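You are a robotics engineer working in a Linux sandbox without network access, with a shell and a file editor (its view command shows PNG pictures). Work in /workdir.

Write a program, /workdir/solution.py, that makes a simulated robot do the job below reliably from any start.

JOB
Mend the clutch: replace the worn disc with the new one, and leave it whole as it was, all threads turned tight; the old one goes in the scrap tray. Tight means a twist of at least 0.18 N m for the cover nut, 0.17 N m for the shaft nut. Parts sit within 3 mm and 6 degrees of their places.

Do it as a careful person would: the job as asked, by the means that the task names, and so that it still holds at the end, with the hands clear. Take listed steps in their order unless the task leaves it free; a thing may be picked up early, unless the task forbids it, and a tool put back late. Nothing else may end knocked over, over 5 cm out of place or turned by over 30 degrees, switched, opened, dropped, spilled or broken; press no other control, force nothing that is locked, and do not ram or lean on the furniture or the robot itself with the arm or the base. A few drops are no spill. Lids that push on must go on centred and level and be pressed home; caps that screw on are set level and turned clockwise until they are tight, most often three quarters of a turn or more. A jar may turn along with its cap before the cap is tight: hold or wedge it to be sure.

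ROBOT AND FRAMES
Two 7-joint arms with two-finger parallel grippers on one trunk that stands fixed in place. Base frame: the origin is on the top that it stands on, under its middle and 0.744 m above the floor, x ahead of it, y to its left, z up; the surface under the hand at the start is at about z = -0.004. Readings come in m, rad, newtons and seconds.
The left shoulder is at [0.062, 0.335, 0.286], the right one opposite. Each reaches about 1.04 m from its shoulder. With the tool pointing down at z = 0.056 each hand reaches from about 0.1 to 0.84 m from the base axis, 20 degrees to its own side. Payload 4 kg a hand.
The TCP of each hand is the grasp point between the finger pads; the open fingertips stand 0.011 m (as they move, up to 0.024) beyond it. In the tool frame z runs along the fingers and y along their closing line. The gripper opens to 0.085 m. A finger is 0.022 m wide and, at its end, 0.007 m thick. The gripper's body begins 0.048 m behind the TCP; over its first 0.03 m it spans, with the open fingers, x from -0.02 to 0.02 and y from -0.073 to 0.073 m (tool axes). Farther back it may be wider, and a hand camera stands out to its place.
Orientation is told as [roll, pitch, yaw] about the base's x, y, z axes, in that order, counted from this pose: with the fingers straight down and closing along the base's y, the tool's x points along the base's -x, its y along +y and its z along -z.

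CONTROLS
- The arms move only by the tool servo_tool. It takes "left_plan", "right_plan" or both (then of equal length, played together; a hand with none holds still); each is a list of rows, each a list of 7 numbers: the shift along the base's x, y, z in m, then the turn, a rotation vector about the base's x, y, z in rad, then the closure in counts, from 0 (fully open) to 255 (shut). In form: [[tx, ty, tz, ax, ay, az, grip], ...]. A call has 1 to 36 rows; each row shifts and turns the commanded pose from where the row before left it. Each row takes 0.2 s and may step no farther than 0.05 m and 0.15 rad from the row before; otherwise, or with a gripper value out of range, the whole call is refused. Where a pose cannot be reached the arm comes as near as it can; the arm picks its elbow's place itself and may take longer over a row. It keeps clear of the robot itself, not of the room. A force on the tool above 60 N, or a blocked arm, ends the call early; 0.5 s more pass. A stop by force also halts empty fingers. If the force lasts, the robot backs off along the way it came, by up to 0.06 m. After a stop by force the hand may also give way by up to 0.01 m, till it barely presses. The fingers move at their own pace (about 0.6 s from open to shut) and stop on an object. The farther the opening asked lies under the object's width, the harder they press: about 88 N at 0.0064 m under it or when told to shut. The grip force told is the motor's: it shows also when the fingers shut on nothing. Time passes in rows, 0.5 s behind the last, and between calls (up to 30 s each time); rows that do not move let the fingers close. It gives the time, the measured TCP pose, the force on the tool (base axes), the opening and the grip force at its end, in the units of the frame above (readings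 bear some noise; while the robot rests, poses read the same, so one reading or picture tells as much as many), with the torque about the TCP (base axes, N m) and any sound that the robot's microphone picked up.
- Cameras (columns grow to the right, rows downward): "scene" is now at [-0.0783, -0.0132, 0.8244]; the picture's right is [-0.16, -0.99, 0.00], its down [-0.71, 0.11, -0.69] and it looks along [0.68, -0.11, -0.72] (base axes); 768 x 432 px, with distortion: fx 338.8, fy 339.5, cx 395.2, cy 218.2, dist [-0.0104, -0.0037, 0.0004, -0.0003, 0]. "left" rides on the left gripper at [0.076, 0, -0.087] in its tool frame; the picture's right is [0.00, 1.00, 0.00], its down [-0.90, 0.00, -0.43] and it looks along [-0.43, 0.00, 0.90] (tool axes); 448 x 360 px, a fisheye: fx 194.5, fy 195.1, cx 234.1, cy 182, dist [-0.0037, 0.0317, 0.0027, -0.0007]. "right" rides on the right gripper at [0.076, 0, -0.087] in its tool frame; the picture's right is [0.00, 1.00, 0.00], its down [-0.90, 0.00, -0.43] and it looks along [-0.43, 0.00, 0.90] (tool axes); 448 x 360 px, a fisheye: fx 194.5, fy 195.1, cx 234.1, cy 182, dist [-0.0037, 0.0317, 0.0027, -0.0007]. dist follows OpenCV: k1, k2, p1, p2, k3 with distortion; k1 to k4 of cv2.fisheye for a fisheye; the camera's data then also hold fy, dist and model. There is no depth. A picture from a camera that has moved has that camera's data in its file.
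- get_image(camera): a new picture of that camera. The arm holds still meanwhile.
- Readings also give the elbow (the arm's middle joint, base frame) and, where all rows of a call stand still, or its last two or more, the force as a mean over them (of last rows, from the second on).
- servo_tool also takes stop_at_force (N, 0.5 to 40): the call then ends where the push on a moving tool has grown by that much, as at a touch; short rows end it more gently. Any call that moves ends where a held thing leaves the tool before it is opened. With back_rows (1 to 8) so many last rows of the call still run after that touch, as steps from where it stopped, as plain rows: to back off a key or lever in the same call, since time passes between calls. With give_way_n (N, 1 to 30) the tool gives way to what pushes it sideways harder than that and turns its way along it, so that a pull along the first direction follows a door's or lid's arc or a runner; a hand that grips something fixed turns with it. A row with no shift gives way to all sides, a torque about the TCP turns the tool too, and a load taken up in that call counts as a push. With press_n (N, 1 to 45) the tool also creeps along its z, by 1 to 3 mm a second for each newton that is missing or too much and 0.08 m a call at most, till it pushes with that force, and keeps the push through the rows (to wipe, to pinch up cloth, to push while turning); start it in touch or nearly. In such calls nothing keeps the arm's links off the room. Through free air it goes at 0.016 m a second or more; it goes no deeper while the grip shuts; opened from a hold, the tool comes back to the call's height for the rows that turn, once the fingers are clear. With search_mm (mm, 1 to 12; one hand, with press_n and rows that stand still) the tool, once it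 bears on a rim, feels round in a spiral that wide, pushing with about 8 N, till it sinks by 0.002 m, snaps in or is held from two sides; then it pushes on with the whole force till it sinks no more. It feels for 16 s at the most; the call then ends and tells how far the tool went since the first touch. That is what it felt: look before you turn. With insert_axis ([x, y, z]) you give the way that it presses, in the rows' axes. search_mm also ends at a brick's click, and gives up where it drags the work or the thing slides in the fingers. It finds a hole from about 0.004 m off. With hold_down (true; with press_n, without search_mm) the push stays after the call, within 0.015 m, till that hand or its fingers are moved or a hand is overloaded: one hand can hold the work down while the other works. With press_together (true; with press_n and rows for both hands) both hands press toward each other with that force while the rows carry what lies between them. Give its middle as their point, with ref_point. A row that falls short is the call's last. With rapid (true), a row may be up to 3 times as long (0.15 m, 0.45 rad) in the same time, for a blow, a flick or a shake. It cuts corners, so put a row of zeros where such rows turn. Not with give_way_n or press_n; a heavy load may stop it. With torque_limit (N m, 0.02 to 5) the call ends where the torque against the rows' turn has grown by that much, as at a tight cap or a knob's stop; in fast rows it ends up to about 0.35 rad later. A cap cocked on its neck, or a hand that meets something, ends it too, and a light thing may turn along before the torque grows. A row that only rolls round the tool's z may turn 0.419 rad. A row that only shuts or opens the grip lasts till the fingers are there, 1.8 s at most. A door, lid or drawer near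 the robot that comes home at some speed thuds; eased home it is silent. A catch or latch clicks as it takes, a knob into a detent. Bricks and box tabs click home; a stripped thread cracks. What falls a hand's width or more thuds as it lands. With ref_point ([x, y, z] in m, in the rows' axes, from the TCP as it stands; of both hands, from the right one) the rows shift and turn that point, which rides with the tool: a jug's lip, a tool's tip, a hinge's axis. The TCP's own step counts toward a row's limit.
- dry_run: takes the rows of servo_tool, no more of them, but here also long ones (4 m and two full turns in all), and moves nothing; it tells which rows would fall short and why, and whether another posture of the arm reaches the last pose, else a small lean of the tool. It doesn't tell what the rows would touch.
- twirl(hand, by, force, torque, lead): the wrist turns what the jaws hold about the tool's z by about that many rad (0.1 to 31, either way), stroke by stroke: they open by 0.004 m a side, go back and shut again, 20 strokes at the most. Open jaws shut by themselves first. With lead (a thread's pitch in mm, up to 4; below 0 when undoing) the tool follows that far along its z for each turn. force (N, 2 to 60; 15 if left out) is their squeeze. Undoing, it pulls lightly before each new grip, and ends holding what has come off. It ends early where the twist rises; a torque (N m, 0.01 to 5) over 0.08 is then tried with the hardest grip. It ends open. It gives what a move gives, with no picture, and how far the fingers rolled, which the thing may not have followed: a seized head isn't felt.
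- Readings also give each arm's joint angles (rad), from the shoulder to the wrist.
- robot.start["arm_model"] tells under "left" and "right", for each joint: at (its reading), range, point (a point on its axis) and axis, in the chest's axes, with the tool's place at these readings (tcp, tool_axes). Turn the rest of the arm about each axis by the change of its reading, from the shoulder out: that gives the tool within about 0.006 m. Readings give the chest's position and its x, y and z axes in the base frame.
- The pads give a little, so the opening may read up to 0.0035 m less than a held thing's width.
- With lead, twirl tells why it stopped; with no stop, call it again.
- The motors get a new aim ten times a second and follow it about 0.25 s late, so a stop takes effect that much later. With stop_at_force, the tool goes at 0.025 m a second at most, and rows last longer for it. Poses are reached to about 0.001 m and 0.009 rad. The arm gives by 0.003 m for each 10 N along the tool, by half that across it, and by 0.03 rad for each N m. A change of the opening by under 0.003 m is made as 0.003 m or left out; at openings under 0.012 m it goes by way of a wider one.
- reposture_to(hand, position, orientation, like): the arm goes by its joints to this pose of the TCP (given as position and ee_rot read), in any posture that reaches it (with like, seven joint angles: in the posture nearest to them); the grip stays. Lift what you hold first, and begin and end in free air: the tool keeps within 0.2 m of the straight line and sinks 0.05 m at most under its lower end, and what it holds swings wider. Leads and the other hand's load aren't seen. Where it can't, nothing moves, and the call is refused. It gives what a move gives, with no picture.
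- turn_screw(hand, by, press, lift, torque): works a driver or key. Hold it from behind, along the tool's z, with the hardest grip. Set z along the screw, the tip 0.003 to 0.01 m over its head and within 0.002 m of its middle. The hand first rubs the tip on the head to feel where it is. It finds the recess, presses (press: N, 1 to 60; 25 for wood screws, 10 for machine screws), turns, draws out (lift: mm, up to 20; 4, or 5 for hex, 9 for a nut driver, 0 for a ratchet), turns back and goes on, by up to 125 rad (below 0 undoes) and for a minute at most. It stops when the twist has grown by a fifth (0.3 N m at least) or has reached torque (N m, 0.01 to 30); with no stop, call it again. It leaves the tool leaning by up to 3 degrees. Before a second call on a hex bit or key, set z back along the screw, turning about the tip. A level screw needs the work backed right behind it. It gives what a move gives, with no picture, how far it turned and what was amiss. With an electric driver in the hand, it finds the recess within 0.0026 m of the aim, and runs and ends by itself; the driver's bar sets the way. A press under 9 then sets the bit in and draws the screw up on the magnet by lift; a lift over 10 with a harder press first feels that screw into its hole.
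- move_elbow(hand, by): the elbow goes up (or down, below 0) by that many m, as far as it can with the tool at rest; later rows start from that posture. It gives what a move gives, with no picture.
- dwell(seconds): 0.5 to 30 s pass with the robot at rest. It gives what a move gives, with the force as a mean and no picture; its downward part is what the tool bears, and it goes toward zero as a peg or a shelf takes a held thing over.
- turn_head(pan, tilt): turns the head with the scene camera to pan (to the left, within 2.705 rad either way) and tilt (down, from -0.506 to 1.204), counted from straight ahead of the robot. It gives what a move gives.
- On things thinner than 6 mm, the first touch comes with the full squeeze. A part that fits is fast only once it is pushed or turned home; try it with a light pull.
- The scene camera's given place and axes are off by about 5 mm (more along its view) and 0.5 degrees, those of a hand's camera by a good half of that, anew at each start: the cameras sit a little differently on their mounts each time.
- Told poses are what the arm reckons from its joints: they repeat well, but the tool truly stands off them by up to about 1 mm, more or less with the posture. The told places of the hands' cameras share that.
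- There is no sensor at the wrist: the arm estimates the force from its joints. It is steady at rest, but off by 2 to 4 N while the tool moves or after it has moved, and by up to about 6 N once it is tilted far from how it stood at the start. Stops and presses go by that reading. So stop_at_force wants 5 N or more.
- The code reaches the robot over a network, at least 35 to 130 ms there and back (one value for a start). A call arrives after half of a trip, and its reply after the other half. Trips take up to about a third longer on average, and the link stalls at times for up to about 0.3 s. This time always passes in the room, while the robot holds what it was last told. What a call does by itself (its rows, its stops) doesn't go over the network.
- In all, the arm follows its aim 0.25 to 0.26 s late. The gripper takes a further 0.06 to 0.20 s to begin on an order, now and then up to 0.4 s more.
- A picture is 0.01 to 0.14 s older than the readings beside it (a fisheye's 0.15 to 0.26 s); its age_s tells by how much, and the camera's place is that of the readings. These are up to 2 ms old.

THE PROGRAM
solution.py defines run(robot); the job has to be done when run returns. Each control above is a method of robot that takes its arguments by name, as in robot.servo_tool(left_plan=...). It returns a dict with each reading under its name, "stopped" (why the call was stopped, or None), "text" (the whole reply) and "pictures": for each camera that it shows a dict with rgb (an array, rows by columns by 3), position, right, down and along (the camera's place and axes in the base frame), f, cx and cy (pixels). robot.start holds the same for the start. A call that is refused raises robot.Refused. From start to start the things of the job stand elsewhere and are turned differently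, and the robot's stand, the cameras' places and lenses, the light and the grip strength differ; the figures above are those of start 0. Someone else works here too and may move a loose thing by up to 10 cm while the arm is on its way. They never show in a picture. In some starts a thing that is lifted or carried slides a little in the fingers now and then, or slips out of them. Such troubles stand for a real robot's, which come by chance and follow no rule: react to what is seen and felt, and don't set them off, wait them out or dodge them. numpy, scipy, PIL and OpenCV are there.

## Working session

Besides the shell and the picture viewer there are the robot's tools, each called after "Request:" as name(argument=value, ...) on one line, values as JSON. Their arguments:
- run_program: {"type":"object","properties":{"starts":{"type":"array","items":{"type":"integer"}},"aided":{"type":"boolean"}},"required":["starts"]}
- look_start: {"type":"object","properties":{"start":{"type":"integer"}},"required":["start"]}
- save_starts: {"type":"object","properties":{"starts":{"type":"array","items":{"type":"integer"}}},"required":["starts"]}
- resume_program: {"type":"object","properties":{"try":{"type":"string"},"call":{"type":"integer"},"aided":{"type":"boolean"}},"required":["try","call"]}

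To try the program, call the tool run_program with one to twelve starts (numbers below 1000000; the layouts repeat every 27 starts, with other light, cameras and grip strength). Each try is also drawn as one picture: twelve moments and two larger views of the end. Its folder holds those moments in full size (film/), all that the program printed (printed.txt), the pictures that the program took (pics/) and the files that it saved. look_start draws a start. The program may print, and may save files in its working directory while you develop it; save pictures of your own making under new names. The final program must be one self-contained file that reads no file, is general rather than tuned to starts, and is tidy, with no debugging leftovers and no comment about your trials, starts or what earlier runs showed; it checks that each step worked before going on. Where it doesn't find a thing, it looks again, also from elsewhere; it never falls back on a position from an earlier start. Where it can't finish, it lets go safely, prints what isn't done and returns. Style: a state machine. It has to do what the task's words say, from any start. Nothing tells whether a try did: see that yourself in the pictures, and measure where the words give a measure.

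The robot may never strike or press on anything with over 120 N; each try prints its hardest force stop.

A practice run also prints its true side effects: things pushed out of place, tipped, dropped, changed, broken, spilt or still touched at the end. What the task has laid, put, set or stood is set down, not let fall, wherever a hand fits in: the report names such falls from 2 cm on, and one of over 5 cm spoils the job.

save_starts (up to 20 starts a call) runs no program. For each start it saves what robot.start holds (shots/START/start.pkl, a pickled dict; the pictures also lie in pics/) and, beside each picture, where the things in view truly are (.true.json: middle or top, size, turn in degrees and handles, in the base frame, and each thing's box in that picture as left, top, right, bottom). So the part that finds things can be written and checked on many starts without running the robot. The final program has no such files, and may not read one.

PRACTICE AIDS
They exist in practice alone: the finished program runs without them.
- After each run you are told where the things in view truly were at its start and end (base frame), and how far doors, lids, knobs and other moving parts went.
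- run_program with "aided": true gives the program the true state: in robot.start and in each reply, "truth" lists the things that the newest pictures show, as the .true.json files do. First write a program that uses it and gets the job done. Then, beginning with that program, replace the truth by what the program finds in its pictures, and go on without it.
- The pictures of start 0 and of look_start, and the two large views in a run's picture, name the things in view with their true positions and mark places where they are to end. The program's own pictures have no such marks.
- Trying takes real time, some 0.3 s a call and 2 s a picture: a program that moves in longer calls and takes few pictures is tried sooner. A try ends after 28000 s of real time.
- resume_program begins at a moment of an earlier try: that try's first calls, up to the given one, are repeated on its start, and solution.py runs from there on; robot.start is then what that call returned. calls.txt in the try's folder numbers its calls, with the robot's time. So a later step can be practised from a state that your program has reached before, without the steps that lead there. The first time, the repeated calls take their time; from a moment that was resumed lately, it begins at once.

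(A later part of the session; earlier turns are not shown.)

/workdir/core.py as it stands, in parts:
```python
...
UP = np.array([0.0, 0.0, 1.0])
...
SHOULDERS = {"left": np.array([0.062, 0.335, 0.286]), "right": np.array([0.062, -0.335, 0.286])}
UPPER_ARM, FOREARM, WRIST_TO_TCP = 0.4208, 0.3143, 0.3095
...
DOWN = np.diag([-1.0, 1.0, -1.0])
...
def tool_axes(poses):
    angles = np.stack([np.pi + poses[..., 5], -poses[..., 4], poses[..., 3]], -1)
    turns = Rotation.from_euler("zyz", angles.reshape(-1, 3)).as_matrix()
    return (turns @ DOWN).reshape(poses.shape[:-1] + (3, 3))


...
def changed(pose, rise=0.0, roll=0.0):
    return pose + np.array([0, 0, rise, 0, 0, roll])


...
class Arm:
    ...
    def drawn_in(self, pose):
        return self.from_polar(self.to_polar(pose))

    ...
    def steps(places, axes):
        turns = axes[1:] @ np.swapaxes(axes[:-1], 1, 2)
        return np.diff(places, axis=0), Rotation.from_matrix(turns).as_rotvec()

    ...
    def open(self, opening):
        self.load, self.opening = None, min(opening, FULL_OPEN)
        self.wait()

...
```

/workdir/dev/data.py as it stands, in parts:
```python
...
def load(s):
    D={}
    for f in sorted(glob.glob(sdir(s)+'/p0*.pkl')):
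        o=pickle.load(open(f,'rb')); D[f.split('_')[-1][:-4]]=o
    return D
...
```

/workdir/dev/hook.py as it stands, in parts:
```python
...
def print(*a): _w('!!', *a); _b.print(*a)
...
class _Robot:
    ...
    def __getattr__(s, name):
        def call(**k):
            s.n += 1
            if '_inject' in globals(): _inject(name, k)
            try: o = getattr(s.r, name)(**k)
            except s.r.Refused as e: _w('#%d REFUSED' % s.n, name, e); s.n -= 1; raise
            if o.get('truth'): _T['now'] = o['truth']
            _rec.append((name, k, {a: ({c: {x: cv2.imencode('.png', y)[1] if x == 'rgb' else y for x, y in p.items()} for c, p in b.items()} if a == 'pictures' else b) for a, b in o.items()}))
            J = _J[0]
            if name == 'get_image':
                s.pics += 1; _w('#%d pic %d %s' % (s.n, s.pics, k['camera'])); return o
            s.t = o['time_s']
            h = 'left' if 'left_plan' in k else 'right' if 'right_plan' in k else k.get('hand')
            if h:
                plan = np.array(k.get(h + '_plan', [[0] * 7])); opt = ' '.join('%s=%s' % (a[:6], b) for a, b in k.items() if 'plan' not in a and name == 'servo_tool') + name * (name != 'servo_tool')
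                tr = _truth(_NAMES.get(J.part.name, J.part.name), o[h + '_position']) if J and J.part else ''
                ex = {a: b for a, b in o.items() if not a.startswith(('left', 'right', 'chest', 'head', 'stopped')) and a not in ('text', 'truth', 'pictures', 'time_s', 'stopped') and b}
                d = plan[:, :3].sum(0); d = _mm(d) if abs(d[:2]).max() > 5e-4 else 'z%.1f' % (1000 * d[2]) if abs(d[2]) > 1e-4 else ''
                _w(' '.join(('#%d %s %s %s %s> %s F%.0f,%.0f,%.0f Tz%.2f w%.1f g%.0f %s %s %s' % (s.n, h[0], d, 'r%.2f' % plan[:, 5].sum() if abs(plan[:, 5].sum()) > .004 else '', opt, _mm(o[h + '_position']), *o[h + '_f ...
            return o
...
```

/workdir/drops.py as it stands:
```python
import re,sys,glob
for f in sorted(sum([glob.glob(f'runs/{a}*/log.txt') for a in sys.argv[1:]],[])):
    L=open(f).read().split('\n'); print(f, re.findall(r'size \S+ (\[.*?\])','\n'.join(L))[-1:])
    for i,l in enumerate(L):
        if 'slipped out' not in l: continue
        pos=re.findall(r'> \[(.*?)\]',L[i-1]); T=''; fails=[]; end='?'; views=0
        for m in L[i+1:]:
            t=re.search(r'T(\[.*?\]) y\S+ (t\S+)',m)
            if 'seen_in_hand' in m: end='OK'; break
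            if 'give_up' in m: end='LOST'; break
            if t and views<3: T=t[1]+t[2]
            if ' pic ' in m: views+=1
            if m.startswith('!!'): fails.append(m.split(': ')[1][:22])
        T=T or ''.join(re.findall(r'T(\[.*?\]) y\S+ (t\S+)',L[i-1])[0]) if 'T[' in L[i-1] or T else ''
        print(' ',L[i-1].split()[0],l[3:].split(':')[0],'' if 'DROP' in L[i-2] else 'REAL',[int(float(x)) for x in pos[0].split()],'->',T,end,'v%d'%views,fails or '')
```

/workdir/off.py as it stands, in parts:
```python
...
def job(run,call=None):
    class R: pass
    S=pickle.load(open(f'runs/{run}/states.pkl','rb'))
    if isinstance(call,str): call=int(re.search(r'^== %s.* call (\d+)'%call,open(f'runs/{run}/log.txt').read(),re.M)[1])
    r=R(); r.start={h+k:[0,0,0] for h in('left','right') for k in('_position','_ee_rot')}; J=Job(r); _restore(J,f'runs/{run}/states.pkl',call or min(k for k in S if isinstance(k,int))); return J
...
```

```bash
cd /workdir && cat lg.sh; python3 drops.py 037; n=$(grep -n "could not go on" runs/037_start139/log.txt | head -1 | cut -d: -f1); sed -n "$((n-16)),$((n+42))p" runs/037_start139/log.txt | cut -c1-250
```

```text
#!/bin/bash
# lg.sh run start [from-pattern] [n]: brief log, or the lines after a pattern
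f=$(ls -d runs/*$1_start$2 | tail -1)/log.txt
if [ -z "$3" ]; then grep -E '^(==|!!|Trace|[A-Za-z]*Error|  File)' $f | grep -v '^== deliver' | sed 's/^== //; s/ t=/ /; s/ call / #/' | tr '\n' ';' | cut -c1-3500; echo
else grep -m${5:-1} -A${4:-30} -E "$3" $f | tail -n $((${4:-30}+1)) | sed "s/{'stopped.*//" | cut -c1-200; fi
runs/037_start139/log.txt ['[673.5 -267.9 -0.8]']
  #249 park cover nut  [702, -297, 205] -> [735 -89 -1]t90 OK v11 ['it slipped out of the ', 'the right arm could no']
  #310 stand_up cover nut REAL [772, -595, 47] -> [788 -592 -10]t59 OK v6 ['the right arm could no']
  #390 park cover nut  [693, -552, 63] -> [701 -498 -3]t90 LOST v3 ['the right arm could no', 'the right arm could no', 'the right arm could no', 'the right arm could no', 'the right arm could no', 'the right arm could no', 'the right arm could no', 'the right arm could no', 'the right arm could no']
runs/037_start146/log.txt ['[682.8 -251.8 -6.8]']
  #329 park cover nut  [679, -326, 174] -> [679 -325 57]t0 OK v1 
  #583 fit cover nut  [696, -408, 174] -> [717 -445 -10]t90 LOST v5 ['the right arm could no', 'the fingers did not fi', 'row 1 steps farther th', 'row 1 steps farther th', 'row 1 steps farther th', 'row 1 steps farther th', 'row 1 steps farther th', 'row 1 steps farther th', 'row 1 steps farther th', 'row 1 steps farther th', 'row 1 steps farther th', 'row 1 steps farther th']
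runs/037_start153/log.txt ['[681.0 -308.4 0.2]']
  #397 park new disc  [773, 22, 61] -> [787 27 0]t0 OK v4 
  #605 fit cover nut  [694, -335, 214] -> [688 -387 54]t0 OK v5 
runs/037_start155/log.txt ['[658.1 -293.7 -4.2]']
  #312 park cover nut  [699, -78, 86] -> [694 -83 -4]t180 OK v4 
  #515 park cover nut  [739, 79, 87] -> [740 219 51]t0 OK v4 
  #544 turn_over cover nut  [620, -13, 459] -> [677 -83 -4]t180 OK v4 
  #764 fit cover nut  [659, -214, 100] -> [659 -215 59]t0 OK v1 
  #791 park cover nut  [658, -214, 206] -> [660 -214 59]t0 OK v1 
  .. inspect [696.9 -558.3 -0.8] edge 0.39 TIPPED
#352 r > [699.0 -560.7 80.5] F2,-1,-2 Tz0.03 w40.8 g0
#353 r [-2.0 2.1 -18.5] > [697.3 -558.0 62.5] F3,-1,-2 Tz-0.10 w40.8 g0
#354 r z-36.5 stop_a=7.0> [696.7 -558.4 25.3] F1,-0,-1 Tz0.11 w40.8 g0
== stand_up cover nut t=605 call 354
#355 r > [696.8 -558.4 25.7] F2,-0,-2 Tz0.13 w23.9 g62 T[697 -558 -6] y-108 t90
#356 r z19.8 > [697.1 -558.5 45.4] F2,-1,-1 Tz-0.04 w23.9 g62 T[698 -559 14] y-109 t90
== retake cover nut t=607 call 356
  .. parking_spot ('cover nut', '[780.0 -600.0]')
== park cover nut t=607 call 356
#357 r move_elbow> [697.1 -558.1 45.2] F2,-0,-1 Tz0.00 w23.9 g60 T[698 -558 14] y-109 t90
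#358 r z30.0 > [696.6 -559.1 75.4] F1,-1,-1 Tz-0.04 w23.9 g61 T[697 -559 44] y-108 t90
#359 r move_elbow> [696.8 -558.6 75.1] F2,-0,-1 Tz-0.13 w23.9 g61
#360 r [73.7 -30.1 0.0] r-0.54 > [771.2 -588.1 76.9] F0,-0,-2 Tz0.04 w23.9 g61 T[780 -598 57] y165 t21
#361 r move_elbow> [771.0 -588.4 75.8] F0,1,-2 Tz-0.13 w23.9 g61 T[780 -599 56] y165 t21
#362 r z-27.7 > [771.6 -587.8 59.1] F-3,1,-8 Tz0.08 w23.9 g61 T[781 -598 39] y165 t21 stopped in row 3: the arm was blocked (upper arm on something outside) {'hardest press of base, trunk or arm so far': '56 N', 'stops so far': 1}
!! park cover nut: the right arm could not go on
== recover cover nut t=617 call 362
#363 r z30.0 > [771.1 -588.1 89.1] F1,1,-2 Tz-0.09 w23.9 g61 T[780 -598 69] y165 t22 {'hardest press of base, trunk or arm so far': '56 N', 'stops so far': 1}
#364 r > [771.8 -588.1 88.6] F1,1,-2 Tz-0.08 w23.9 g61 T[781 -598 69] y165 t21 {'hardest press of base, trunk or arm so far': '56 N', 'stops so far': 1}
== retake cover nut t=619 call 364
  .. parking_spot ('cover nut', '[680.0 -640.0]')
== park cover nut t=619 call 364
#365 r move_elbow> [771.9 -588.0 88.9] F0,0,-1 Tz0.07 w23.9 g61 {'hardest press of base, trunk or arm so far': '56 N', 'stops so far': 1}
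#366 r [-95.2 -37.8 0.3] r-0.44 > [676.2 -625.9 89.3] F1,0,-1 Tz-0.08 w23.9 g61 T[680 -639 69] y139 t21 {'hardest press of base, trunk or arm so far': '56 N', 'stops so far': 1}
#367 r move_elbow> [676.7 -625.8 89.2] F-0,2,-2 Tz-0.08 w23.9 g61 T[680 -639 70] y139 t21 {'hardest press of base, trunk or arm so far': '56 N', 'stops so far': 1}
#368 r z-13.7 > [676.6 -625.8 75.3] F-1,2,-2 Tz0.15 w23.9 g61 T[680 -639 56] y139 t21 {'hardest press of base, trunk or arm so far': '56 N', 'stops so far': 1}
#369 r move_elbow> [676.6 -625.8 75.8] F-0,1,-2 Tz0.07 w23.9 g61 {'hardest press of base, trunk or arm so far': '56 N', 'stops so far': 1}
#370 r z-26.9 > [676.7 -625.8 48.7] F0,1,-3 Tz-0.07 w23.9 g61 T[680 -639 29] y139 t21 {'hardest press of base, trunk or arm so far': '56 N', 'stops so far': 1}
#371 r z-40.0 stop_a=6> [677.0 -625.8 32.0] F0,1,-2 Tz-0.08 w23.9 g61 T[680 -639 12] y139 t21 stopped in row 6: TOUCH {'hardest press of base, trunk or arm so far': '56 N', 'stops so far': 1}
#372 r > [676.9 -625.9 32.5] F-0,0,-1 Tz0.13 w38.5 g0 T[680 -635 -1] y135 t0 {'hardest press of base, trunk or arm so far': '56 N', 'stops so far': 1}
#373 r z30.0 > [676.0 -625.5 62.2] F-1,0,-3 Tz0.10 w38.5 g0 {'hardest press of base, trunk or arm so far': '56 N', 'stops so far': 1}
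#374 r z-0.1 > [676.3 -625.6 62.0] F-1,1,-3 Tz0.07 w38.5 g0 {'hardest press of base, trunk or arm so far': '56 N', 'stops so far': 1}
== pick_up cover nut t=632 call 374
#375 r > [676.2 -625.6 61.9] F-1,1,-3 Tz0.08 w85.3 g0 {'hardest press of base, trunk or arm so far': '56 N', 'stops so far': 1}
#376 r z28.7 > [676.5 -625.4 91.0] F-1,-0,-2 Tz0.00 w85.3 g0 {'hardest press of base, trunk or arm so far': '56 N', 'stops so far': 1}
#377 r [1.1 -2.6 -0.1] > [678.4 -627.7 91.1] F1,0,-2 Tz-0.15 w85.3 g0 {'hardest press of base, trunk or arm so far': '56 N', 'stops so far': 1}
#378 r > [678.1 -628.0 90.8] F1,0,-2 Tz-0.11 w85.3 g0 {'hardest press of base, trunk or arm so far': '56 N', 'stops so far': 1}
#379 pic 31 right
  .. match_rings [680.2 -634.7 -0.8] 1.20
  .. inspect [679.6 -635.2 -0.8] edge 0.60
#380 r > [678.1 -628.0 90.7] F1,0,-2 Tz-0.10 w33.5 g0 {'hardest press of base, trunk or arm so far': '56 N', 'stops so far': 1}
#381 r [-0.8 3.4 -34.2] > [677.1 -624.1 56.2] F1,-1,-2 Tz-0.02 w33.5 g0 {'hardest press of base, trunk or arm so far': '56 N', 'stops so far': 1}
#382 r z-21.0 stop_a=7.0> [677.1 -624.8 35.9] F2,-0,-1 Tz-0.15 w33.5 g0 {'hardest press of base, trunk or arm so far': '56 N', 'stops so far': 1}
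#383 r > [676.9 -625.0 35.7] F2,-0,-1 Tz-0.13 w24.4 g49 {'hardest press of base, trunk or arm so far': '56 N', 'stops so far': 1}
#384 r > [676.9 -624.9 35.7] F2,0,-1 Tz-0.11 w24.4 g49 {'hardest press of base, trunk or arm so far': '56 N', 'stops so far': 1}
#385 pic 32 right
  .. seen_in_hand [-15.3 0.4 34.5] offset [-14.8 -0.1 35.0]
#386 r z20.2 > [676.7 -625.0 55.7] F0,-0,-3 Tz-0.10 w24.4 g49 T[679 -635 19] y135 t1 {'hardest press of base, trunk or arm so far': '56 N', 'stops so far': 1}
== deliver cover nut t=644 call 386
  .. parking_spot ('cover nut', '[700.0 -560.0]')
== park cover nut t=644 call 386
#387 r z35.0 > [677.1 -625.8 91.2] F1,0,-1 Tz0.03 w24.4 g49 T[680 -636 54] y135 t1 {'hardest press of base, trunk or arm so far': '56 N', 'stops so far': 1}
#388 r [16.0 73.2 -0.2] r0.46 > [693.3 -550.8 90.5] F1,-2,-1 Tz0.12 w24.4 g48 T[700 -559 54] y161 t1 {'hardest press of base, trunk or arm so far': '56 N', 'stops so far': 1}
#389 r move_elbow> [693.3 -551.6 90.5] F0,-2,-2 Tz0.15 w24.4 g48 T[700 -560 54] y161 t1 {'hardest press of base, trunk or arm so far': '56 N', 'stops so far': 1}
  DROP cover nut [693.2 -551.8 72.6]
#390 r z-26.9 > [693.2 -552.2 63.8] F-0,2,-1 Tz0.06 w32.0 g0 T[701 -498 -3] y180 t90 {'hardest press of base, trunk or arm so far': '56 N', 'stops so far': 1}
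!! park cover nut: it slipped out of the fingers
== recover cover nut t=649 call 390
```

```bash
cd /workdir && f=runs/037_start139/log.txt; n=$(grep -n "^== pick_up" $f | tail -1 | cut -d: -f1); sed -n "$n,$((n+24))p" $f | sed "s/{'hardest.*//" | cut -c1-220; echo; f=runs/037_start146/log.txt; n=$(grep -n "could not go on" $f | head -1 | cut -d: -f1); sed -n "$((n-7)),$((n+46))p" $f | sed "s/{'hardest.*//" | grep -v "^== " | cut -c1-220
```

```text
== pick_up cover nut t=676 call 413
#414 r > [500.0 -520.1 360.2] F2,-2,-2 Tz0.12 w85.3 g0 
#415 r move_elbow> [500.0 -520.1 360.2] F2,-2,-2 Tz0.12 w85.3 g0 
#416 r [200.9 25.0 -0.1] r0.68 > [661.7 -501.3 359.7] F1,-2,-1 Tz0.02 w85.3 g0 
!! pick_up cover nut: the right arm could not go on
== recover cover nut t=684 call 417
#418 r z30.0 > [661.4 -500.0 367.4] F2,-0,-1 Tz0.05 w85.3 g0 
!! recover cover nut: the right arm could not go on
== recover cover nut t=688 call 419
#420 r z30.0 > [659.7 -499.3 374.0] F2,-0,-2 Tz0.08 w85.3 g0 
!! recover cover nut: the right arm could not go on
== recover cover nut t=690 call 421
#422 r z30.0 > [658.4 -497.8 380.9] F2,-1,-2 Tz-0.03 w85.3 g0 
!! recover cover nut: the right arm could not go on
== recover cover nut t=693 call 423
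#424 r z30.0 > [656.6 -496.9 386.6] F1,-1,-0 Tz0.01 w85.3 g0 
!! recover cover nut: the right arm could not go on
== recover cover nut t=696 call 425
#426 r z30.0 > [655.6 -495.3 393.4] F2,-1,-1 Tz-0.01 w85.3 g0 
!! recover cover nut: the right arm could not go on
== recover cover nut t=699 call 427
#428 r z30.0 > [654.0 -495.2 397.4] F1,-1,-2 Tz-0.04 w85.3 g0 
!! recover cover nut: the right arm could not go on
== recover cover nut t=702 call 429
#430 r z30.0 > [653.4 -494.2 399.5] F2,-1,-2 Tz0.12 w85.3 g0 

#605 r > [714.0 -449.0 18.4] F1,-2,0 Tz-0.03 w25.3 g50 T[718 -450 -10] y-70 t90
#606 r z19.6 > [713.7 -448.8 38.3] F-1,0,0 Tz-0.13 w25.3 g50 T[717 -449 11] y-70 t90
  .. parking_spot ('cover nut', '[700.0 -580.0]')
#607 r z30.5 > [713.5 -448.7 68.6] F0,-1,-0 Tz-0.05 w25.3 g50 T[717 -449 41] y-70 t90
#608 r [-18.5 -117.2 0.4] r-1.07 > [717.1 -559.1 86.4] F1,0,-1 Tz-0.06 w25.3 g51 T[721 -569 68] y-92 t35 stopped in row 13: the arm was blocked (forearm on something outside) 
!! park cover nut: the right arm could not go on
#609 r z30.0 r0.01 > [716.2 -559.6 115.7] F1,0,-1 Tz-0.12 w25.3 g51 T[720 -569 96] y-92 t37 
#610 r z0.4 > [716.0 -559.9 115.2] F1,1,-2 Tz-0.17 w25.3 g50 T[720 -570 96] y-92 t37 
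  .. parking_spot ('cover nut', '[880.0 -500.0]')
#611 r move_elbow> [717.2 -559.6 115.5] F-0,-1,-2 Tz0.07 w25.3 g51 T[721 -570 98] y-92 t37 
#612 r [149.9 65.9 0.6] r0.72 > [866.6 -493.6 115.5] F1,-1,-1 Tz0.00 w25.3 g51 T[879 -499 101] y-50 t36 
#613 r z-46.6 > [866.4 -494.2 70.3] F1,-1,-1 Tz-0.09 w25.3 g51 T[878 -499 56] y-50 t36 
#614 r z-27.5 > [866.6 -494.3 42.1] F3,-1,0 Tz-0.13 w25.3 g51 T[879 -499 28] y-50 t36 
#615 r z-40.0 stop_a=6> [866.6 -494.1 11.8] F1,0,0 Tz-0.18 w25.3 g51 T[879 -499 -3] y-50 t36 stopped in row 9: TOUCH 
#616 r > [866.5 -494.1 11.6] F1,-0,0 Tz-0.09 w38.7 g0 T[887 -496 -7] y-54 t90 
#617 r z30.0 > [865.9 -493.7 41.6] F-0,-0,0 Tz-0.10 w38.7 g0 
#618 r > [866.9 -493.4 41.9] F0,-1,-0 Tz0.00 w38.7 g0 
  .. route (0.043, 'right', 0.47, '[760.0 -440.0 -6.8]')
#619 r > [866.9 -493.5 42.0] F1,-2,-1 Tz0.01 w84.7 g0 
#620 r z43.6 > [866.0 -493.0 85.1] F1,-2,-0 Tz0.23 w84.7 g0 
#621 r [3.2 -4.4 0.2] r0.26 > [870.1 -498.3 85.4] F-0,0,-2 Tz-0.08 w84.7 g0 
#622 r move_elbow> [870.2 -498.0 85.8] F0,-0,-1 Tz-0.04 w84.7 g0 
#623 r > [870.1 -497.8 85.2] F0,-0,-1 Tz-0.04 w84.7 g0 
#624 pic 53 right
  .. match_rings [885.5 -499.2 -6.8] 0.78
  .. match_rings [883.5 -499.2 -6.8] 0.88
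  .. match_rings [887.5 -497.2 -6.8] 1.20
  .. inspect [887.5 -497.2 -6.8] edge 0.34 TIPPED
#625 r > [870.1 -498.0 85.2] F0,-0,-1 Tz-0.04 w40.5 g0 
#626 r [9.9 2.1 -27.2] r0.00 > [880.3 -495.9 60.1] F1,-0,-1 Tz-0.05 w40.5 g0 
#627 r z-36.4 stop_a=7.0> [880.1 -495.8 22.0] F1,-0,0 Tz-0.02 w40.5 g0 
#628 r > [880.1 -495.8 21.9] F0,-0,0 Tz-0.03 w26.8 g56 T[887 -496 -8] y-54 t90 
#629 r z19.1 > [879.7 -496.0 40.8] F2,-1,0 Tz-0.06 w26.8 g56 T[887 -496 11] y-54 t90 
  .. parking_spot ('cover nut', '[740.0 -420.0]')
#630 r move_elbow> [879.5 -495.7 41.0] F1,-2,-0 Tz-0.02 w26.8 g55 T[887 -496 12] y-54 t90 
#631 r z33.2 > [880.0 -495.3 74.1] F-0,-1,-1 Tz-0.05 w26.8 g56 T[887 -496 45] y-54 t90 
#632 r move_elbow> [879.8 -496.0 74.7] F1,-0,-0 Tz-0.06 w26.8 g56 
#633 r [-139.8 75.6 0.2] r0.07 > [739.5 -419.8 73.7] F2,-2,-0 Tz-0.05 w26.8 g56 T[739 -419 38] y-57 t108 
#634 r move_elbow> [739.6 -420.3 73.8] F0,-0,-0 Tz-0.03 w26.8 g56 T[739 -420 38] y-57 t108 
#635 r z-26.6 > [739.9 -420.1 47.9] F2,-1,2 Tz-0.06 w26.8 g56 T[739 -420 12] y-57 t108 
#636 r z-40.0 stop_a=6> [740.1 -419.8 25.7] F0,-0,0 Tz-0.01 w26.8 g56 T[740 -419 -10] y-57 t108 stopped in row 8: TOUCH 
#637 r > [740.1 -419.8 25.5] F1,-0,-0 Tz-0.01 w38.7 g0 T[734 -425 -13] y-35 t72 
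#638 r z30.0 > [740.1 -420.0 56.0] F1,1,-0 Tz-0.18 w38.7 g0 T[731 -428 -14] y-27 t59 
#639 r z-0.1 > [740.0 -420.1 55.5] F0,1,-2 Tz-0.13 w38.7 g0 
```

```bash
cd /workdir && f=runs/037_start146/log.txt; n=$(grep -n "^#639" $f | head -1 | cut -d: -f1); sed -n "$((n+1)),$((n+30))p" $f | sed "s/{'hardest.*//" | cut -c1-200; cat tx.py; python3 - <<'E'
import pickle,numpy as np
np.set_printoptions(suppress=True,precision=2)
for run,cs in(('037_start139',(356,359,360,361,362,366,367,388,389,395,400,414,415,416,418)),('037_start146',(607,608,611,612,613))):
    st,rec=pickle.load(open(f'runs/{run}/rec.pkl','rb'))
    for c in cs:
        n,k,o=rec[c-1]
        if 'right_elbow' in o: print(c,n[:6],np.array(o['right_joint angles']),np.array(o['right_elbow']),np.array(o['right_ee_rot']))
    print(rec[415][2]['text'][:500] if '139' in run else '')
E
```

```text
== pick_up cover nut t=1133 call 639
#640 r > [739.8 -420.1 55.3] F0,1,-0 Tz-0.13 w85.1 g0 
#641 r move_elbow> [739.8 -420.3 55.3] F0,-1,0 Tz-0.01 w85.1 g0 
#642 r z18.9 > [739.7 -419.9 74.9] F-0,-1,0 Tz-0.12 w85.1 g0 
#643 r move_elbow> [739.7 -420.1 74.4] F1,-0,-2 Tz-0.15 w85.1 g0 
#644 r [-0.5 0.3 -0.2] > [739.9 -420.2 74.5] F1,-1,-2 Tz-0.16 w85.1 g0 
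#645 r > [739.9 -420.2 74.5] F1,-1,-2 Tz-0.15 w85.1 g0 
#646 pic 54 right
  .. match_rings [731.4 -427.7 -6.8] 1.15
  .. inspect [736.8 -423.8 -6.8] edge 0.43
#647 r > [739.9 -420.2 74.5] F1,-1,-2 Tz-0.15 w33.7 g0 
#648 r [-2.7 -4.0 -25.5] r-0.01 > [736.4 -423.8 48.5] F2,-0,-1 Tz0.01 w33.7 g0 
#649 r z-20.9 stop_a=7.0> [736.5 -423.3 28.1] F1,-2,0 Tz-0.09 w33.7 g0 T[731 -428 -14] y-28 t60 
#650 r > [736.5 -423.5 28.4] F1,-2,1 Tz-0.10 w33.7 g0 
#651 r z0.2 r-1.57 > [736.7 -424.5 28.3] F0,-1,1 Tz-0.08 w33.7 g0 T[728 -425 -12] y-32 t53 
#652 r > [736.6 -424.0 31.5] F2,-1,4 Tz-0.01 w16.7 g0 T[731 -420 -12] y-32 t60 
#653 r > [736.6 -423.9 31.5] F2,-1,4 Tz-0.01 w16.7 g1 
!! pick_up cover nut: the fingers did not find it
== recover cover nut t=1149 call 653
#654 r > [736.4 -423.7 31.5] F1,0,-2 Tz-0.08 w36.7 g0 
#655 REFUSED servo_tool row 1 steps farther than a row can; nothing moved
!! recover cover nut: row 1 steps farther than a row can; nothing moved
== recover cover nut t=1150 call 654
#655 REFUSED servo_tool row 1 steps farther than a row can; nothing moved
!! recover cover nut: row 1 steps farther than a row can; nothing moved
== recover cover nut t=1150 call 654
#655 REFUSED servo_tool row 1 steps farther than a row can; nothing moved
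!! recover cover nut: row 1 steps farther than a row can; nothing moved
== recover cover nut t=1150 call 654
#655 REFUSED servo_tool row 1 steps farther than a row can; nothing moved
import pickle,sys,numpy as np
s,rec=pickle.load(open('runs/%s/rec.pkl'%sys.argv[1],'rb')); h=sys.argv[2]
for i in map(int,sys.argv[3:]):
    n,k,o=rec[i-1]
    if n=='get_image': continue
    print(i,np.round(np.sum(k.get(h+'_plan',[[0]*7]),0)[:6],3).tolist(),[l[:230] for l in o['text'].split('\n') if not l.startswith(('left_','right_','chest','head','time')) and 'allow a turn' not in l][:3], o[h+'_position'], o[h+'_ee_rot'], o[h+'_joint angles'])
356 servo_ [-0.55  1.23 -0.69  0.77 -2.47 -1.31  2.88] [ 0.39 -0.54  0.43] [-0.    0.    2.81]
359 move_e [-0.45  1.13 -0.35  0.75 -2.82 -1.3   3.01] [ 0.4  -0.5   0.47] [-0.    0.    2.81]
360 servo_ [ 0.55  1.52  1.23  1.55 -2.76  0.11  1.28] [ 0.42 -0.12  0.3 ] [-0.    1.2   2.26]
361 move_e [ 0.54  1.52  1.22  1.55 -2.87  0.11  1.4 ] [ 0.42 -0.12  0.3 ] [-0.    1.2   2.26]
362 servo_ [ 0.54  1.56  1.22  1.53 -2.89  0.11  1.35] [ 0.43 -0.12  0.28] [-0.09  1.2   2.17]
366 servo_ [ 0.49  1.38  1.01  1.47 -2.63 -0.46  1.14] [ 0.43 -0.14  0.36] [0.01 1.2  1.81]
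367 move_e [ 0.13  1.14  0.27  1.45 -1.73 -0.93  0.63] [ 0.44 -0.29  0.46] [0.01 1.2  1.81]
388 servo_ [-0.28  0.84 -0.23  1.61 -1.74 -0.59  1.26] [ 0.36 -0.42  0.57] [0.01 0.68 2.28]
389 move_e [-0.28  0.84 -0.23  1.61 -1.74 -0.59  1.27] [ 0.36 -0.42  0.57] [0.   0.68 2.28]
395 move_e [-0.29  0.84 -0.24  1.61 -1.76 -0.59  1.29] [ 0.36 -0.42  0.57] [-0.    0.68  2.28]
400 servo_ [-0.76  0.46 -0.55  1.26 -2.81 -1.02  2.92] [ 0.19 -0.46  0.66] [0.   0.46 2.72]
414 servo_ [-0.95  0.23 -0.68  1.54 -2.95 -1.11  2.98] [ 0.11 -0.41  0.7 ] [0.   0.32 2.74]
415 move_e [-0.95  0.23 -0.68  1.54 -2.95 -1.11  2.98] [ 0.11 -0.41  0.7 ] [0.   0.32 2.74]
416 servo_ [-0.68  1.09 -1.91  0.78 -1.7  -1.91  3.06] [ 0.34 -0.57  0.49] [-0.01  0.23 -3.  ]
418 servo_ [-0.62  1.16 -2.17  0.76 -1.43 -2.05  3.06] [ 0.36 -0.56  0.46] [-0.    0.23 -3.  ]
time_s: 682.4
left_position: [0.2799, 0.8182, 0.4199]
left_ee_rot: [0.0, 0.3, -1.986]
left_force: [0.6, 0.0, 0.0]
left_torque: [-0.11, -0.05, -0.12]
left_opening: 0.0853
left_finger_force: 0.0
left_joint angles: [-0.815, 0.33, 0.52, 1.175, -0.204, 1.381, 0.14]
left_elbow: [0.1508, 0.4359, 0.6829]
right_position: [0.6617, -0.5013, 0.3597]
right_ee_rot: [-0.007, 0.227, -3.0]
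right_force: [0.6, -1.6, -1.2]
right_torque: [0.34, -0.02, 0.02]
right_opening: 0.0853
right_finger_force: 0.1
right_joint a
607 servo_ [-0.17  1.07  0.03  0.85 -0.02  1.22  0.02] [ 0.42 -0.4   0.49] [0.   0.   2.97]
608 servo_ [ 0.64  1.46  1.22  1.49 -0.16  0.35 -1.45] [ 0.4  -0.09  0.33] [-0.12  1.14  1.84]
611 move_e [ 0.11  1.02  0.13  1.48  1.48  0.9  -2.45] [ 0.42 -0.29  0.51] [-0.11  1.1   1.86]
612 servo_ [-0.09  1.07 -0.04  1.46  2.52  0.68 -2.73] [ 0.43 -0.37  0.49] [0.02 1.2  2.7 ]
613 servo_ [-0.14  1.18 -0.12  1.43  2.57  0.76 -2.72] [ 0.44 -0.39  0.45] [0.02 1.2  2.7 ]
```

```bash
cd /workdir && cat > t46.py <<'E'
import pickle,glob,re,sys
exec(open('core.py').read()); np.set_printoptions(suppress=True,precision=2)
def model(side,tcp,ax):
    sh=SHOULDERS[side]; w=tcp-WRIST_TO_TCP*ax[:,2]; span=np.linalg.norm(w-sh); al=(w-sh)/span; ac=UP-al*al[2]; ac/=np.linalg.norm(ac)
    foot=(UPPER_ARM**2-FOREARM**2+span**2)/(2*span); e=sh+foot*al+np.sqrt(max(UPPER_ARM**2-foot**2,0))*ac
    f=(w-e)/np.linalg.norm(w-e); lat=np.cross(ac,al); under=np.cross(lat,f)
    return e,np.arccos(np.clip(f@ax[:,2],-1,1)),np.arctan2(lat@ax[:,2],under@ax[:,2]),under@ax[:,2]
rows=[]
for f in sorted(sum([glob.glob(f'runs/{p}*/rec.pkl') for p in sys.argv[1:]],[])):
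    st,rec=pickle.load(open(f,'rb')); log=open(f[:-7]+'log.txt').read()
    S=[(int(m[3]),m[1],m[2]) for m in re.finditer(r'^== (\w+) (.*) t=\d+ call (\d+)',log,re.M)]; R=[]
    for i,(n,k,o) in enumerate(rec,S[0][0]):
        if n!='servo_tool': continue
        h='left' if 'left_plan' in k else 'right'; ax=Rotation.from_euler('xyz',o[h+'_ee_rot']).as_matrix()@DOWN
        e,b,q5,u=model(h,np.array(o[h+'_position']),ax); q=o[h+'_joint angles']; s=[x for x in S if x[0]<=i][-1]
        if s[1]!='survey': R.append((i+1,s[1]+' '+s[2],np.array([e[2]-o[h+'_elbow'][2],np.linalg.norm(e-o[h+'_elbow']),b,q5,u,q[4],q[5],np.arccos(-ax[2,2])])))
    a=max(R,key=lambda r:r[2][0]); b=min(R,key=lambda r:r[2][4]); print(f[5:-8],'drop',a[0],a[1],a[2],'| under',b[0],b[1],b[2]); rows+=R
print('cols: drop dev bend q5model under q5 q6 tilt')
A=np.array([r[2] for r in rows])
for lo,hi in zip([-1,-.1,0,.1,.2,.3,.4,.6],[-.1,0,.1,.2,.3,.4,.6,1.1]):
    m=(A[:,4]>lo)&(A[:,4]<=hi)
    if m.any(): print('under',lo,hi,m.sum(),'drop',np.percentile(A[m,0],[50,95,100]),'|q5|',np.percentile(abs(A[m,5]),[50,100]),'q6',np.percentile(A[m,6],[0,50]))
E
python3 t46.py 031 036
```

```text
031_start106 drop 135 take_off shaft nut [0.03 0.11 1.29 0.   0.96 0.64 1.38 0.  ] | under 483 scrap worn disc [ 0.    0.03  0.38 -3.13 -0.37  0.26 -0.4   0.48]
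031_start81 drop 236 take_off cover nut [0.05 0.14 1.04 0.01 0.86 0.74 1.2  0.01] | under 400 fit new disc [0.   0.01 0.08 0.02 0.08 0.03 0.08 0.47]
031_start82 drop 193 take_off cover nut [ 0.03  0.1   1.14 -0.    0.91  0.64  1.25  0.  ] | under 400 fit spring [ 0.    0.    0.22 -0.03  0.21 -0.02  0.22  0.48]
031_start83 drop 117 take_off shaft nut [0.04 0.13 1.17 0.   0.92 0.65 1.3  0.01] | under 454 fit new disc [ 0.    0.    0.09  0.    0.09 -0.25  0.1   0.48]
031_start84 drop 106 take_off shaft nut [0.04 0.12 1.23 0.   0.94 0.65 1.35 0.  ] | under 451 fit new disc [ 0.    0.    0.09 -0.12  0.09 -0.08  0.09  0.5 ]
031_start86 drop 562 tighten cover nut [ 0.05  0.14  1.09 -0.    0.89 -0.78  1.28  0.  ] | under 383 pick_up worn disc [ 0.01  0.05  0.29  0.84  0.19 -0.13  0.22  0.68]
031_start88 drop 551 park cover [0.04 0.19 1.55 0.   1.   0.36 1.66 0.  ] | under 596 scrap worn disc [ 0.01  0.08  0.43 -2.27 -0.27  0.36 -0.3   0.47]
031_start91 drop 581 tighten cover nut [ 0.03  0.11  1.16  0.    0.92 -0.68  1.29  0.  ] | under 489 fit spring [ 0.    0.03  0.28  0.56  0.24 -0.27  0.26  0.48]
031_start93 drop 119 take_off shaft nut [0.04 0.12 1.23 0.   0.94 0.66 1.35 0.  ] | under 376 take_off worn disc [ 0.    0.01  0.15 -0.01  0.15  0.02  0.15  0.47]
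031_start94 drop 310 take_off cover nut [ 0.05  0.15  1.01 -0.    0.85  0.76  1.19  0.  ] | under 458 fit new disc [ 0.    0.01  0.09 -0.03  0.09  0.1   0.1   0.47]
031_start96 drop 124 take_off shaft nut [0.05 0.14 1.23 0.   0.94 0.73 1.38 0.  ] | under 441 fit new disc [ 0.    0.    0.14  0.01  0.14 -0.13  0.14  0.47]
031_start97 drop 539 tighten cover nut [ 0.04  0.13  1.07 -0.    0.88 -0.73  1.24  0.  ] | under 466 fit spring [ 0.    0.01  0.19 -0.02  0.19 -0.26  0.2   0.48]
036_start139 drop 338 take_off cover nut [ 0.03  0.11  1.13 -0.    0.91  0.62  1.24  0.  ] | under 516 fit new disc [ 0.01  0.05  0.24  0.72  0.18 -0.05  0.2   0.47]
036_start152 drop 604 fit cover nut [ 0.04  0.11  1.18 -0.    0.93  0.68  1.3   0.  ] | under 521 fit new disc [ 0.    0.02  0.19  0.    0.19 -0.49  0.22  0.47]
cols: drop dev bend q5model under q5 q6 tilt
under -1 -0.1 19 drop [0.01 0.01 0.01] |q5| [0.36 1.07] q6 [-0.4  -0.28]
under -0.1 0 11 drop [0.   0.02 0.03] |q5| [0.94 1.25] q6 [-0.17 -0.05]
under 0 0.1 22 drop [0.   0.02 0.02] |q5| [0.17 1.15] q6 [0.07 0.1 ]
under 0.1 0.2 119 drop [0.   0.01 0.02] |q5| [0.08 1.09] q6 [0.11 0.18]
under 0.2 0.3 145 drop [0.   0.01 0.03] |q5| [0.14 0.74] q6 [0.21 0.27]
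under 0.3 0.4 132 drop [0.   0.01 0.02] |q5| [0.2  1.05] q6 [0.3  0.39]
under 0.4 0.6 1308 drop [0.   0.01 0.03] |q5| [0.17 0.95] q6 [0.42 0.53]
under 0.6 1.1 10266 drop [0.   0.04 0.05] |q5| [0.17 0.81] q6 [0.64 1.2 ]/workdir/t46.py:16: RuntimeWarning: invalid value encountered in arccos
  if s[1]!='survey': R.append((i+1,s[1]+' '+s[2],np.array([e[2]-o[h+'_elbow'][2],np.linalg.norm(e-o[h+'_elbow']),b,q5,u,q[4],q[5],np.arccos(-ax[2,2])])))
```

```bash
cd /workdir && python3 t46.py 025 026 027 028 029 030 032 037 2>/dev/null | cut -c1-190
```

```text
025_start71 drop 515 park spring [ 0.04  0.13  0.56  3.14 -0.53 -0.18 -0.59  1.2 ] | under 519 park spring [ 0.01  0.05  0.61 -3.14 -0.57 -0.02 -0.6   1.2 ]
026_start75 drop 339 pick_up cover nut [ 0.02  0.1   0.68 -0.46  0.56 -0.76  0.88  0.35] | under 354 park cover nut [ 0.    0.04  0.35  0.01  0.34 -0.36  0.39  0.  ]
027_start75 drop 400 turn_over cover nut [ 0.06  0.19  1.53 -1.61 -0.04 -1.29  0.93  1.57] | under 400 turn_over cover nut [ 0.06  0.19  1.53 -1.61 -0.04 -1.29  0.93  1.57]
028_start79 drop 330 search cover nut [ 0.02  0.11  1.36  0.01  0.98 -0.53  1.47  0.3 ] | under 401 park cover nut [ 0.    0.04  1.59  2.62 -0.87  0.55 -1.55  1.19]
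```

```bash
cd /workdir && sed -i 's/^    for i,(n,k,o) in enumerate(rec,S\[0\]\[0\]):/    if not S: continue\n&/; s/^    a=max(R,/    if not R: continue\n&/' t46.py; python3 t46.py 030 032 037 2>&1 | grep -v "Warn\|if s\[1" | cut -c1-190
```

```text
030_start61 drop 174 search shaft nut [ 0.02  0.11  1.37 -0.    0.98 -0.52  1.48  0.29] | under 280 pick_up shaft nut [0.   0.03 0.33 0.6  0.27 0.79 0.38 0.2 ]
032_start109 drop 108 take_off shaft nut [ 0.03  0.09  1.3  -0.    0.96  0.58  1.39  0.  ] | under 55 measure  [ 0.    0.    0.54  0.    0.51 -0.07  0.55  0.47]
032_start112 drop 590 park cover nut [ 0.07  0.18  0.75 -2.57 -0.57 -0.23 -0.47  1.2 ] | under 593 park cover nut [ 0.01  0.06  0.79 -2.6  -0.61 -0.52 -0.68  1.2 ]
032_start114 drop 269 take_off cover nut [0.04 0.12 1.09 0.01 0.89 0.68 1.22 0.01] | under 346 take_off spring [0.   0.01 0.19 0.04 0.19 0.06 0.2  0.47]
032_start115 drop 713 pick_up cover nut [0.04 0.15 0.66 0.   0.61 0.77 0.83 0.01] | under 615 scrap worn disc [ 0.    0.02  0.44 -2.27 -0.28  0.85 -0.43  0.47]
032_start116 drop 821 park spacer [ 0.08  0.2   0.81 -2.59 -0.61 -0.16 -0.53  1.2 ] | under 826 park spacer [ 0.    0.02  0.91 -2.63 -0.69 -0.5  -0.86  1.2 ]
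032_start119 drop 94 take_off shaft nut [0.04 0.11 1.26 0.   0.95 0.64 1.37 0.  ] | under 421 take_off worn disc [0.   0.01 0.17 0.01 0.17 0.07 0.17 0.47]
032_start125 drop 109 take_off shaft nut [0.03 0.09 1.29 0.   0.96 0.57 1.37 0.  ] | under 55 measure  [ 0.    0.    0.55 -0.01  0.52 -0.04  0.56  0.47]
032_start126 drop 194 take_off shaft nut [0.03 0.11 1.29 0.   0.96 0.59 1.39 0.  ] | under 55 measure  [ 0.    0.    0.53  0.    0.5  -0.05  0.53  0.47]
032_start129 drop 847 give_up cover nut [ 0.25  0.39  1.21 -2.57 -0.79  2.9   0.95  1.21] | under 489 park cover nut [ 0.    0.03  1.5  -2.64 -0.88  0.52 -1.48  1.21]
032_start130 drop 803 tighten cover nut [0.04 0.12 1.1  0.   0.89 0.65 1.22 0.  ] | under 712 turn_over cover nut [ 0.01  0.07  1.53  1.62 -0.05 -1.51  1.32  1.58]
037_start139 drop 364 recover cover nut [ 0.17  0.29  0.9  -2.09 -0.39 -2.66  0.12  1.2 ] | under 296 park cover nut [ 0.01  0.07  0.94 -2.15 -0.44 -1.07 -0.74  1.2 ]
037_start146 drop 608 park cover nut [ 0.15  0.27  1.03 -1.6  -0.03 -0.16  0.35  1.14] | under 615 park cover nut [ 0.    0.03  0.77 -2.6  -0.59  2.62  0.81  1.19]
037_start153 drop 517 fit cover nut [ 0.05  0.13  1.09 -0.    0.89 -0.77  1.26  0.03] | under 637 turn_over cover nut [-0.    0.01  1.37  1.79 -0.22 -1.78  1.41  1.57]
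037_start155 drop 117 take_off shaft nut [0.04 0.13 1.2  0.   0.93 0.66 1.33 0.  ] | under 600 turn_over cover nut [ 0.01  0.05  1.52  1.62 -0.05 -1.54  1.37  1.58]
cols: drop dev bend q5model under q5 q6 tilt
under -1 -0.1 76 drop [0.   0.22 0.25] |q5| [1.09 3.06] q6 [-1.48 -0.29]
under -0.1 0 33 drop [0.01 0.15 0.15] |q5| [1.54 2.63] q6 [-1.04 -0.06]
under 0 0.1 30 drop [0.01 0.1  0.14] |q5| [1.43 1.67] q6 [-0.56  0.28]
under 0.1 0.2 91 drop [0.   0.01 0.01] |q5| [0.08 1.76] q6 [-0.59  0.18]
under 0.2 0.3 125 drop [0.   0.01 0.02] |q5| [0.14 2.08] q6 [-0.56  0.25]
under 0.3 0.4 261 drop [0.   0.01 0.04] |q5| [0.35 2.34] q6 [-0.85  0.41]
under 0.4 0.6 1432 drop [0.   0.01 0.16] |q5| [0.13 2.37] q6 [-0.9   0.53]
under 0.6 1.1 8317 drop [0.   0.03 0.17] |q5| [0.11 2.96] q6 [-2.06  1.18]
```

```bash
cd /workdir && python3 - <<'E'
exec(open('off.py').read()); np.set_printoptions(suppress=True,precision=3)
J=job('037_start146',653); a=J.arm
print(a.pose,a.aim); print(a.aim_axes); print(tool_axes(a.pose)); g=a.drawn_in(changed(a.pose,.03)); print(g)
st,rec=pickle.load(open('runs/037_start146/rec.pkl','rb'))
for c in (649,650,651,652,653,654):
    n,k,o=rec[c-1]; print(c,len(k['right_plan']),np.array(k['right_plan'][0]),o['right_ee_rot'],o['right_joint angles'],o['stopped'])
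pose=g; count = max(np.linalg.norm(pose[:3] - a.pose[:3]) / .02, abs(pose - a.pose)[3:].sum() / 0.12); poses=np.linspace(a.pose, pose, int(count) + 2)[1:]
print(a.steps(np.vstack([a.aim, poses[:, :3]]), np.vstack([[a.aim_axes], tool_axes(poses)])))
E
```

```text
[ 0.737 -0.424  0.028 -0.131  0.    -1.571] [ 0.737 -0.424  0.028]
[[ 0.172 -0.985 -0.001]
 [-0.985 -0.172 -0.   ]
 [ 0.     0.001 -1.   ]]
[[-0.13  -0.991  0.   ]
 [-0.991  0.13   0.   ]
 [ 0.     0.    -1.   ]]
[ 0.737 -0.424  0.058 -0.131  0.    -1.571]
649 5 [ -0.     -0.     -0.004   0.      0.      0.    154.758] [-0.002, 0.002, 3.012] [0.058, 1.216, 0.639, 0.773, 2.519, -1.288, -2.88] None
650 1 [  0.      0.      0.      0.      0.      0.    154.758] [-0.002, 0.002, 3.012] [0.058, 1.215, 0.637, 0.773, 2.519, -1.288, -2.88] None
651 14 [  0.      0.      0.     -0.      0.001  -0.112 154.758] [0.004, -0.001, 2.655] [0.208, 1.484, 1.609, 0.771, 1.607, -1.662, -3.061] None
652 1 [  0.      0.      0.      0.      0.      0.    205.758] [0.005, -0.001, 2.655] [0.208, 1.48, 1.611, 0.766, 1.611, -1.665, -3.065] None
653 1 [  0.      0.      0.      0.      0.      0.    205.758] [0.005, -0.001, 2.655] [0.208, 1.48, 1.611, 0.768, 1.611, -1.665, -3.065] None
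654 1 [  0.      0.      0.      0.      0.      0.    145.758] [0.005, -0.005, 2.655] [0.206, 1.478, 1.609, 0.763, 1.613, -1.669, -3.067] None
(array([[0.   , 0.   , 0.015],
       [0.   , 0.   , 0.015]]), array([[ 0.   , -0.001, -0.304],
       [ 0.   ,  0.   ,  0.   ]]))
```

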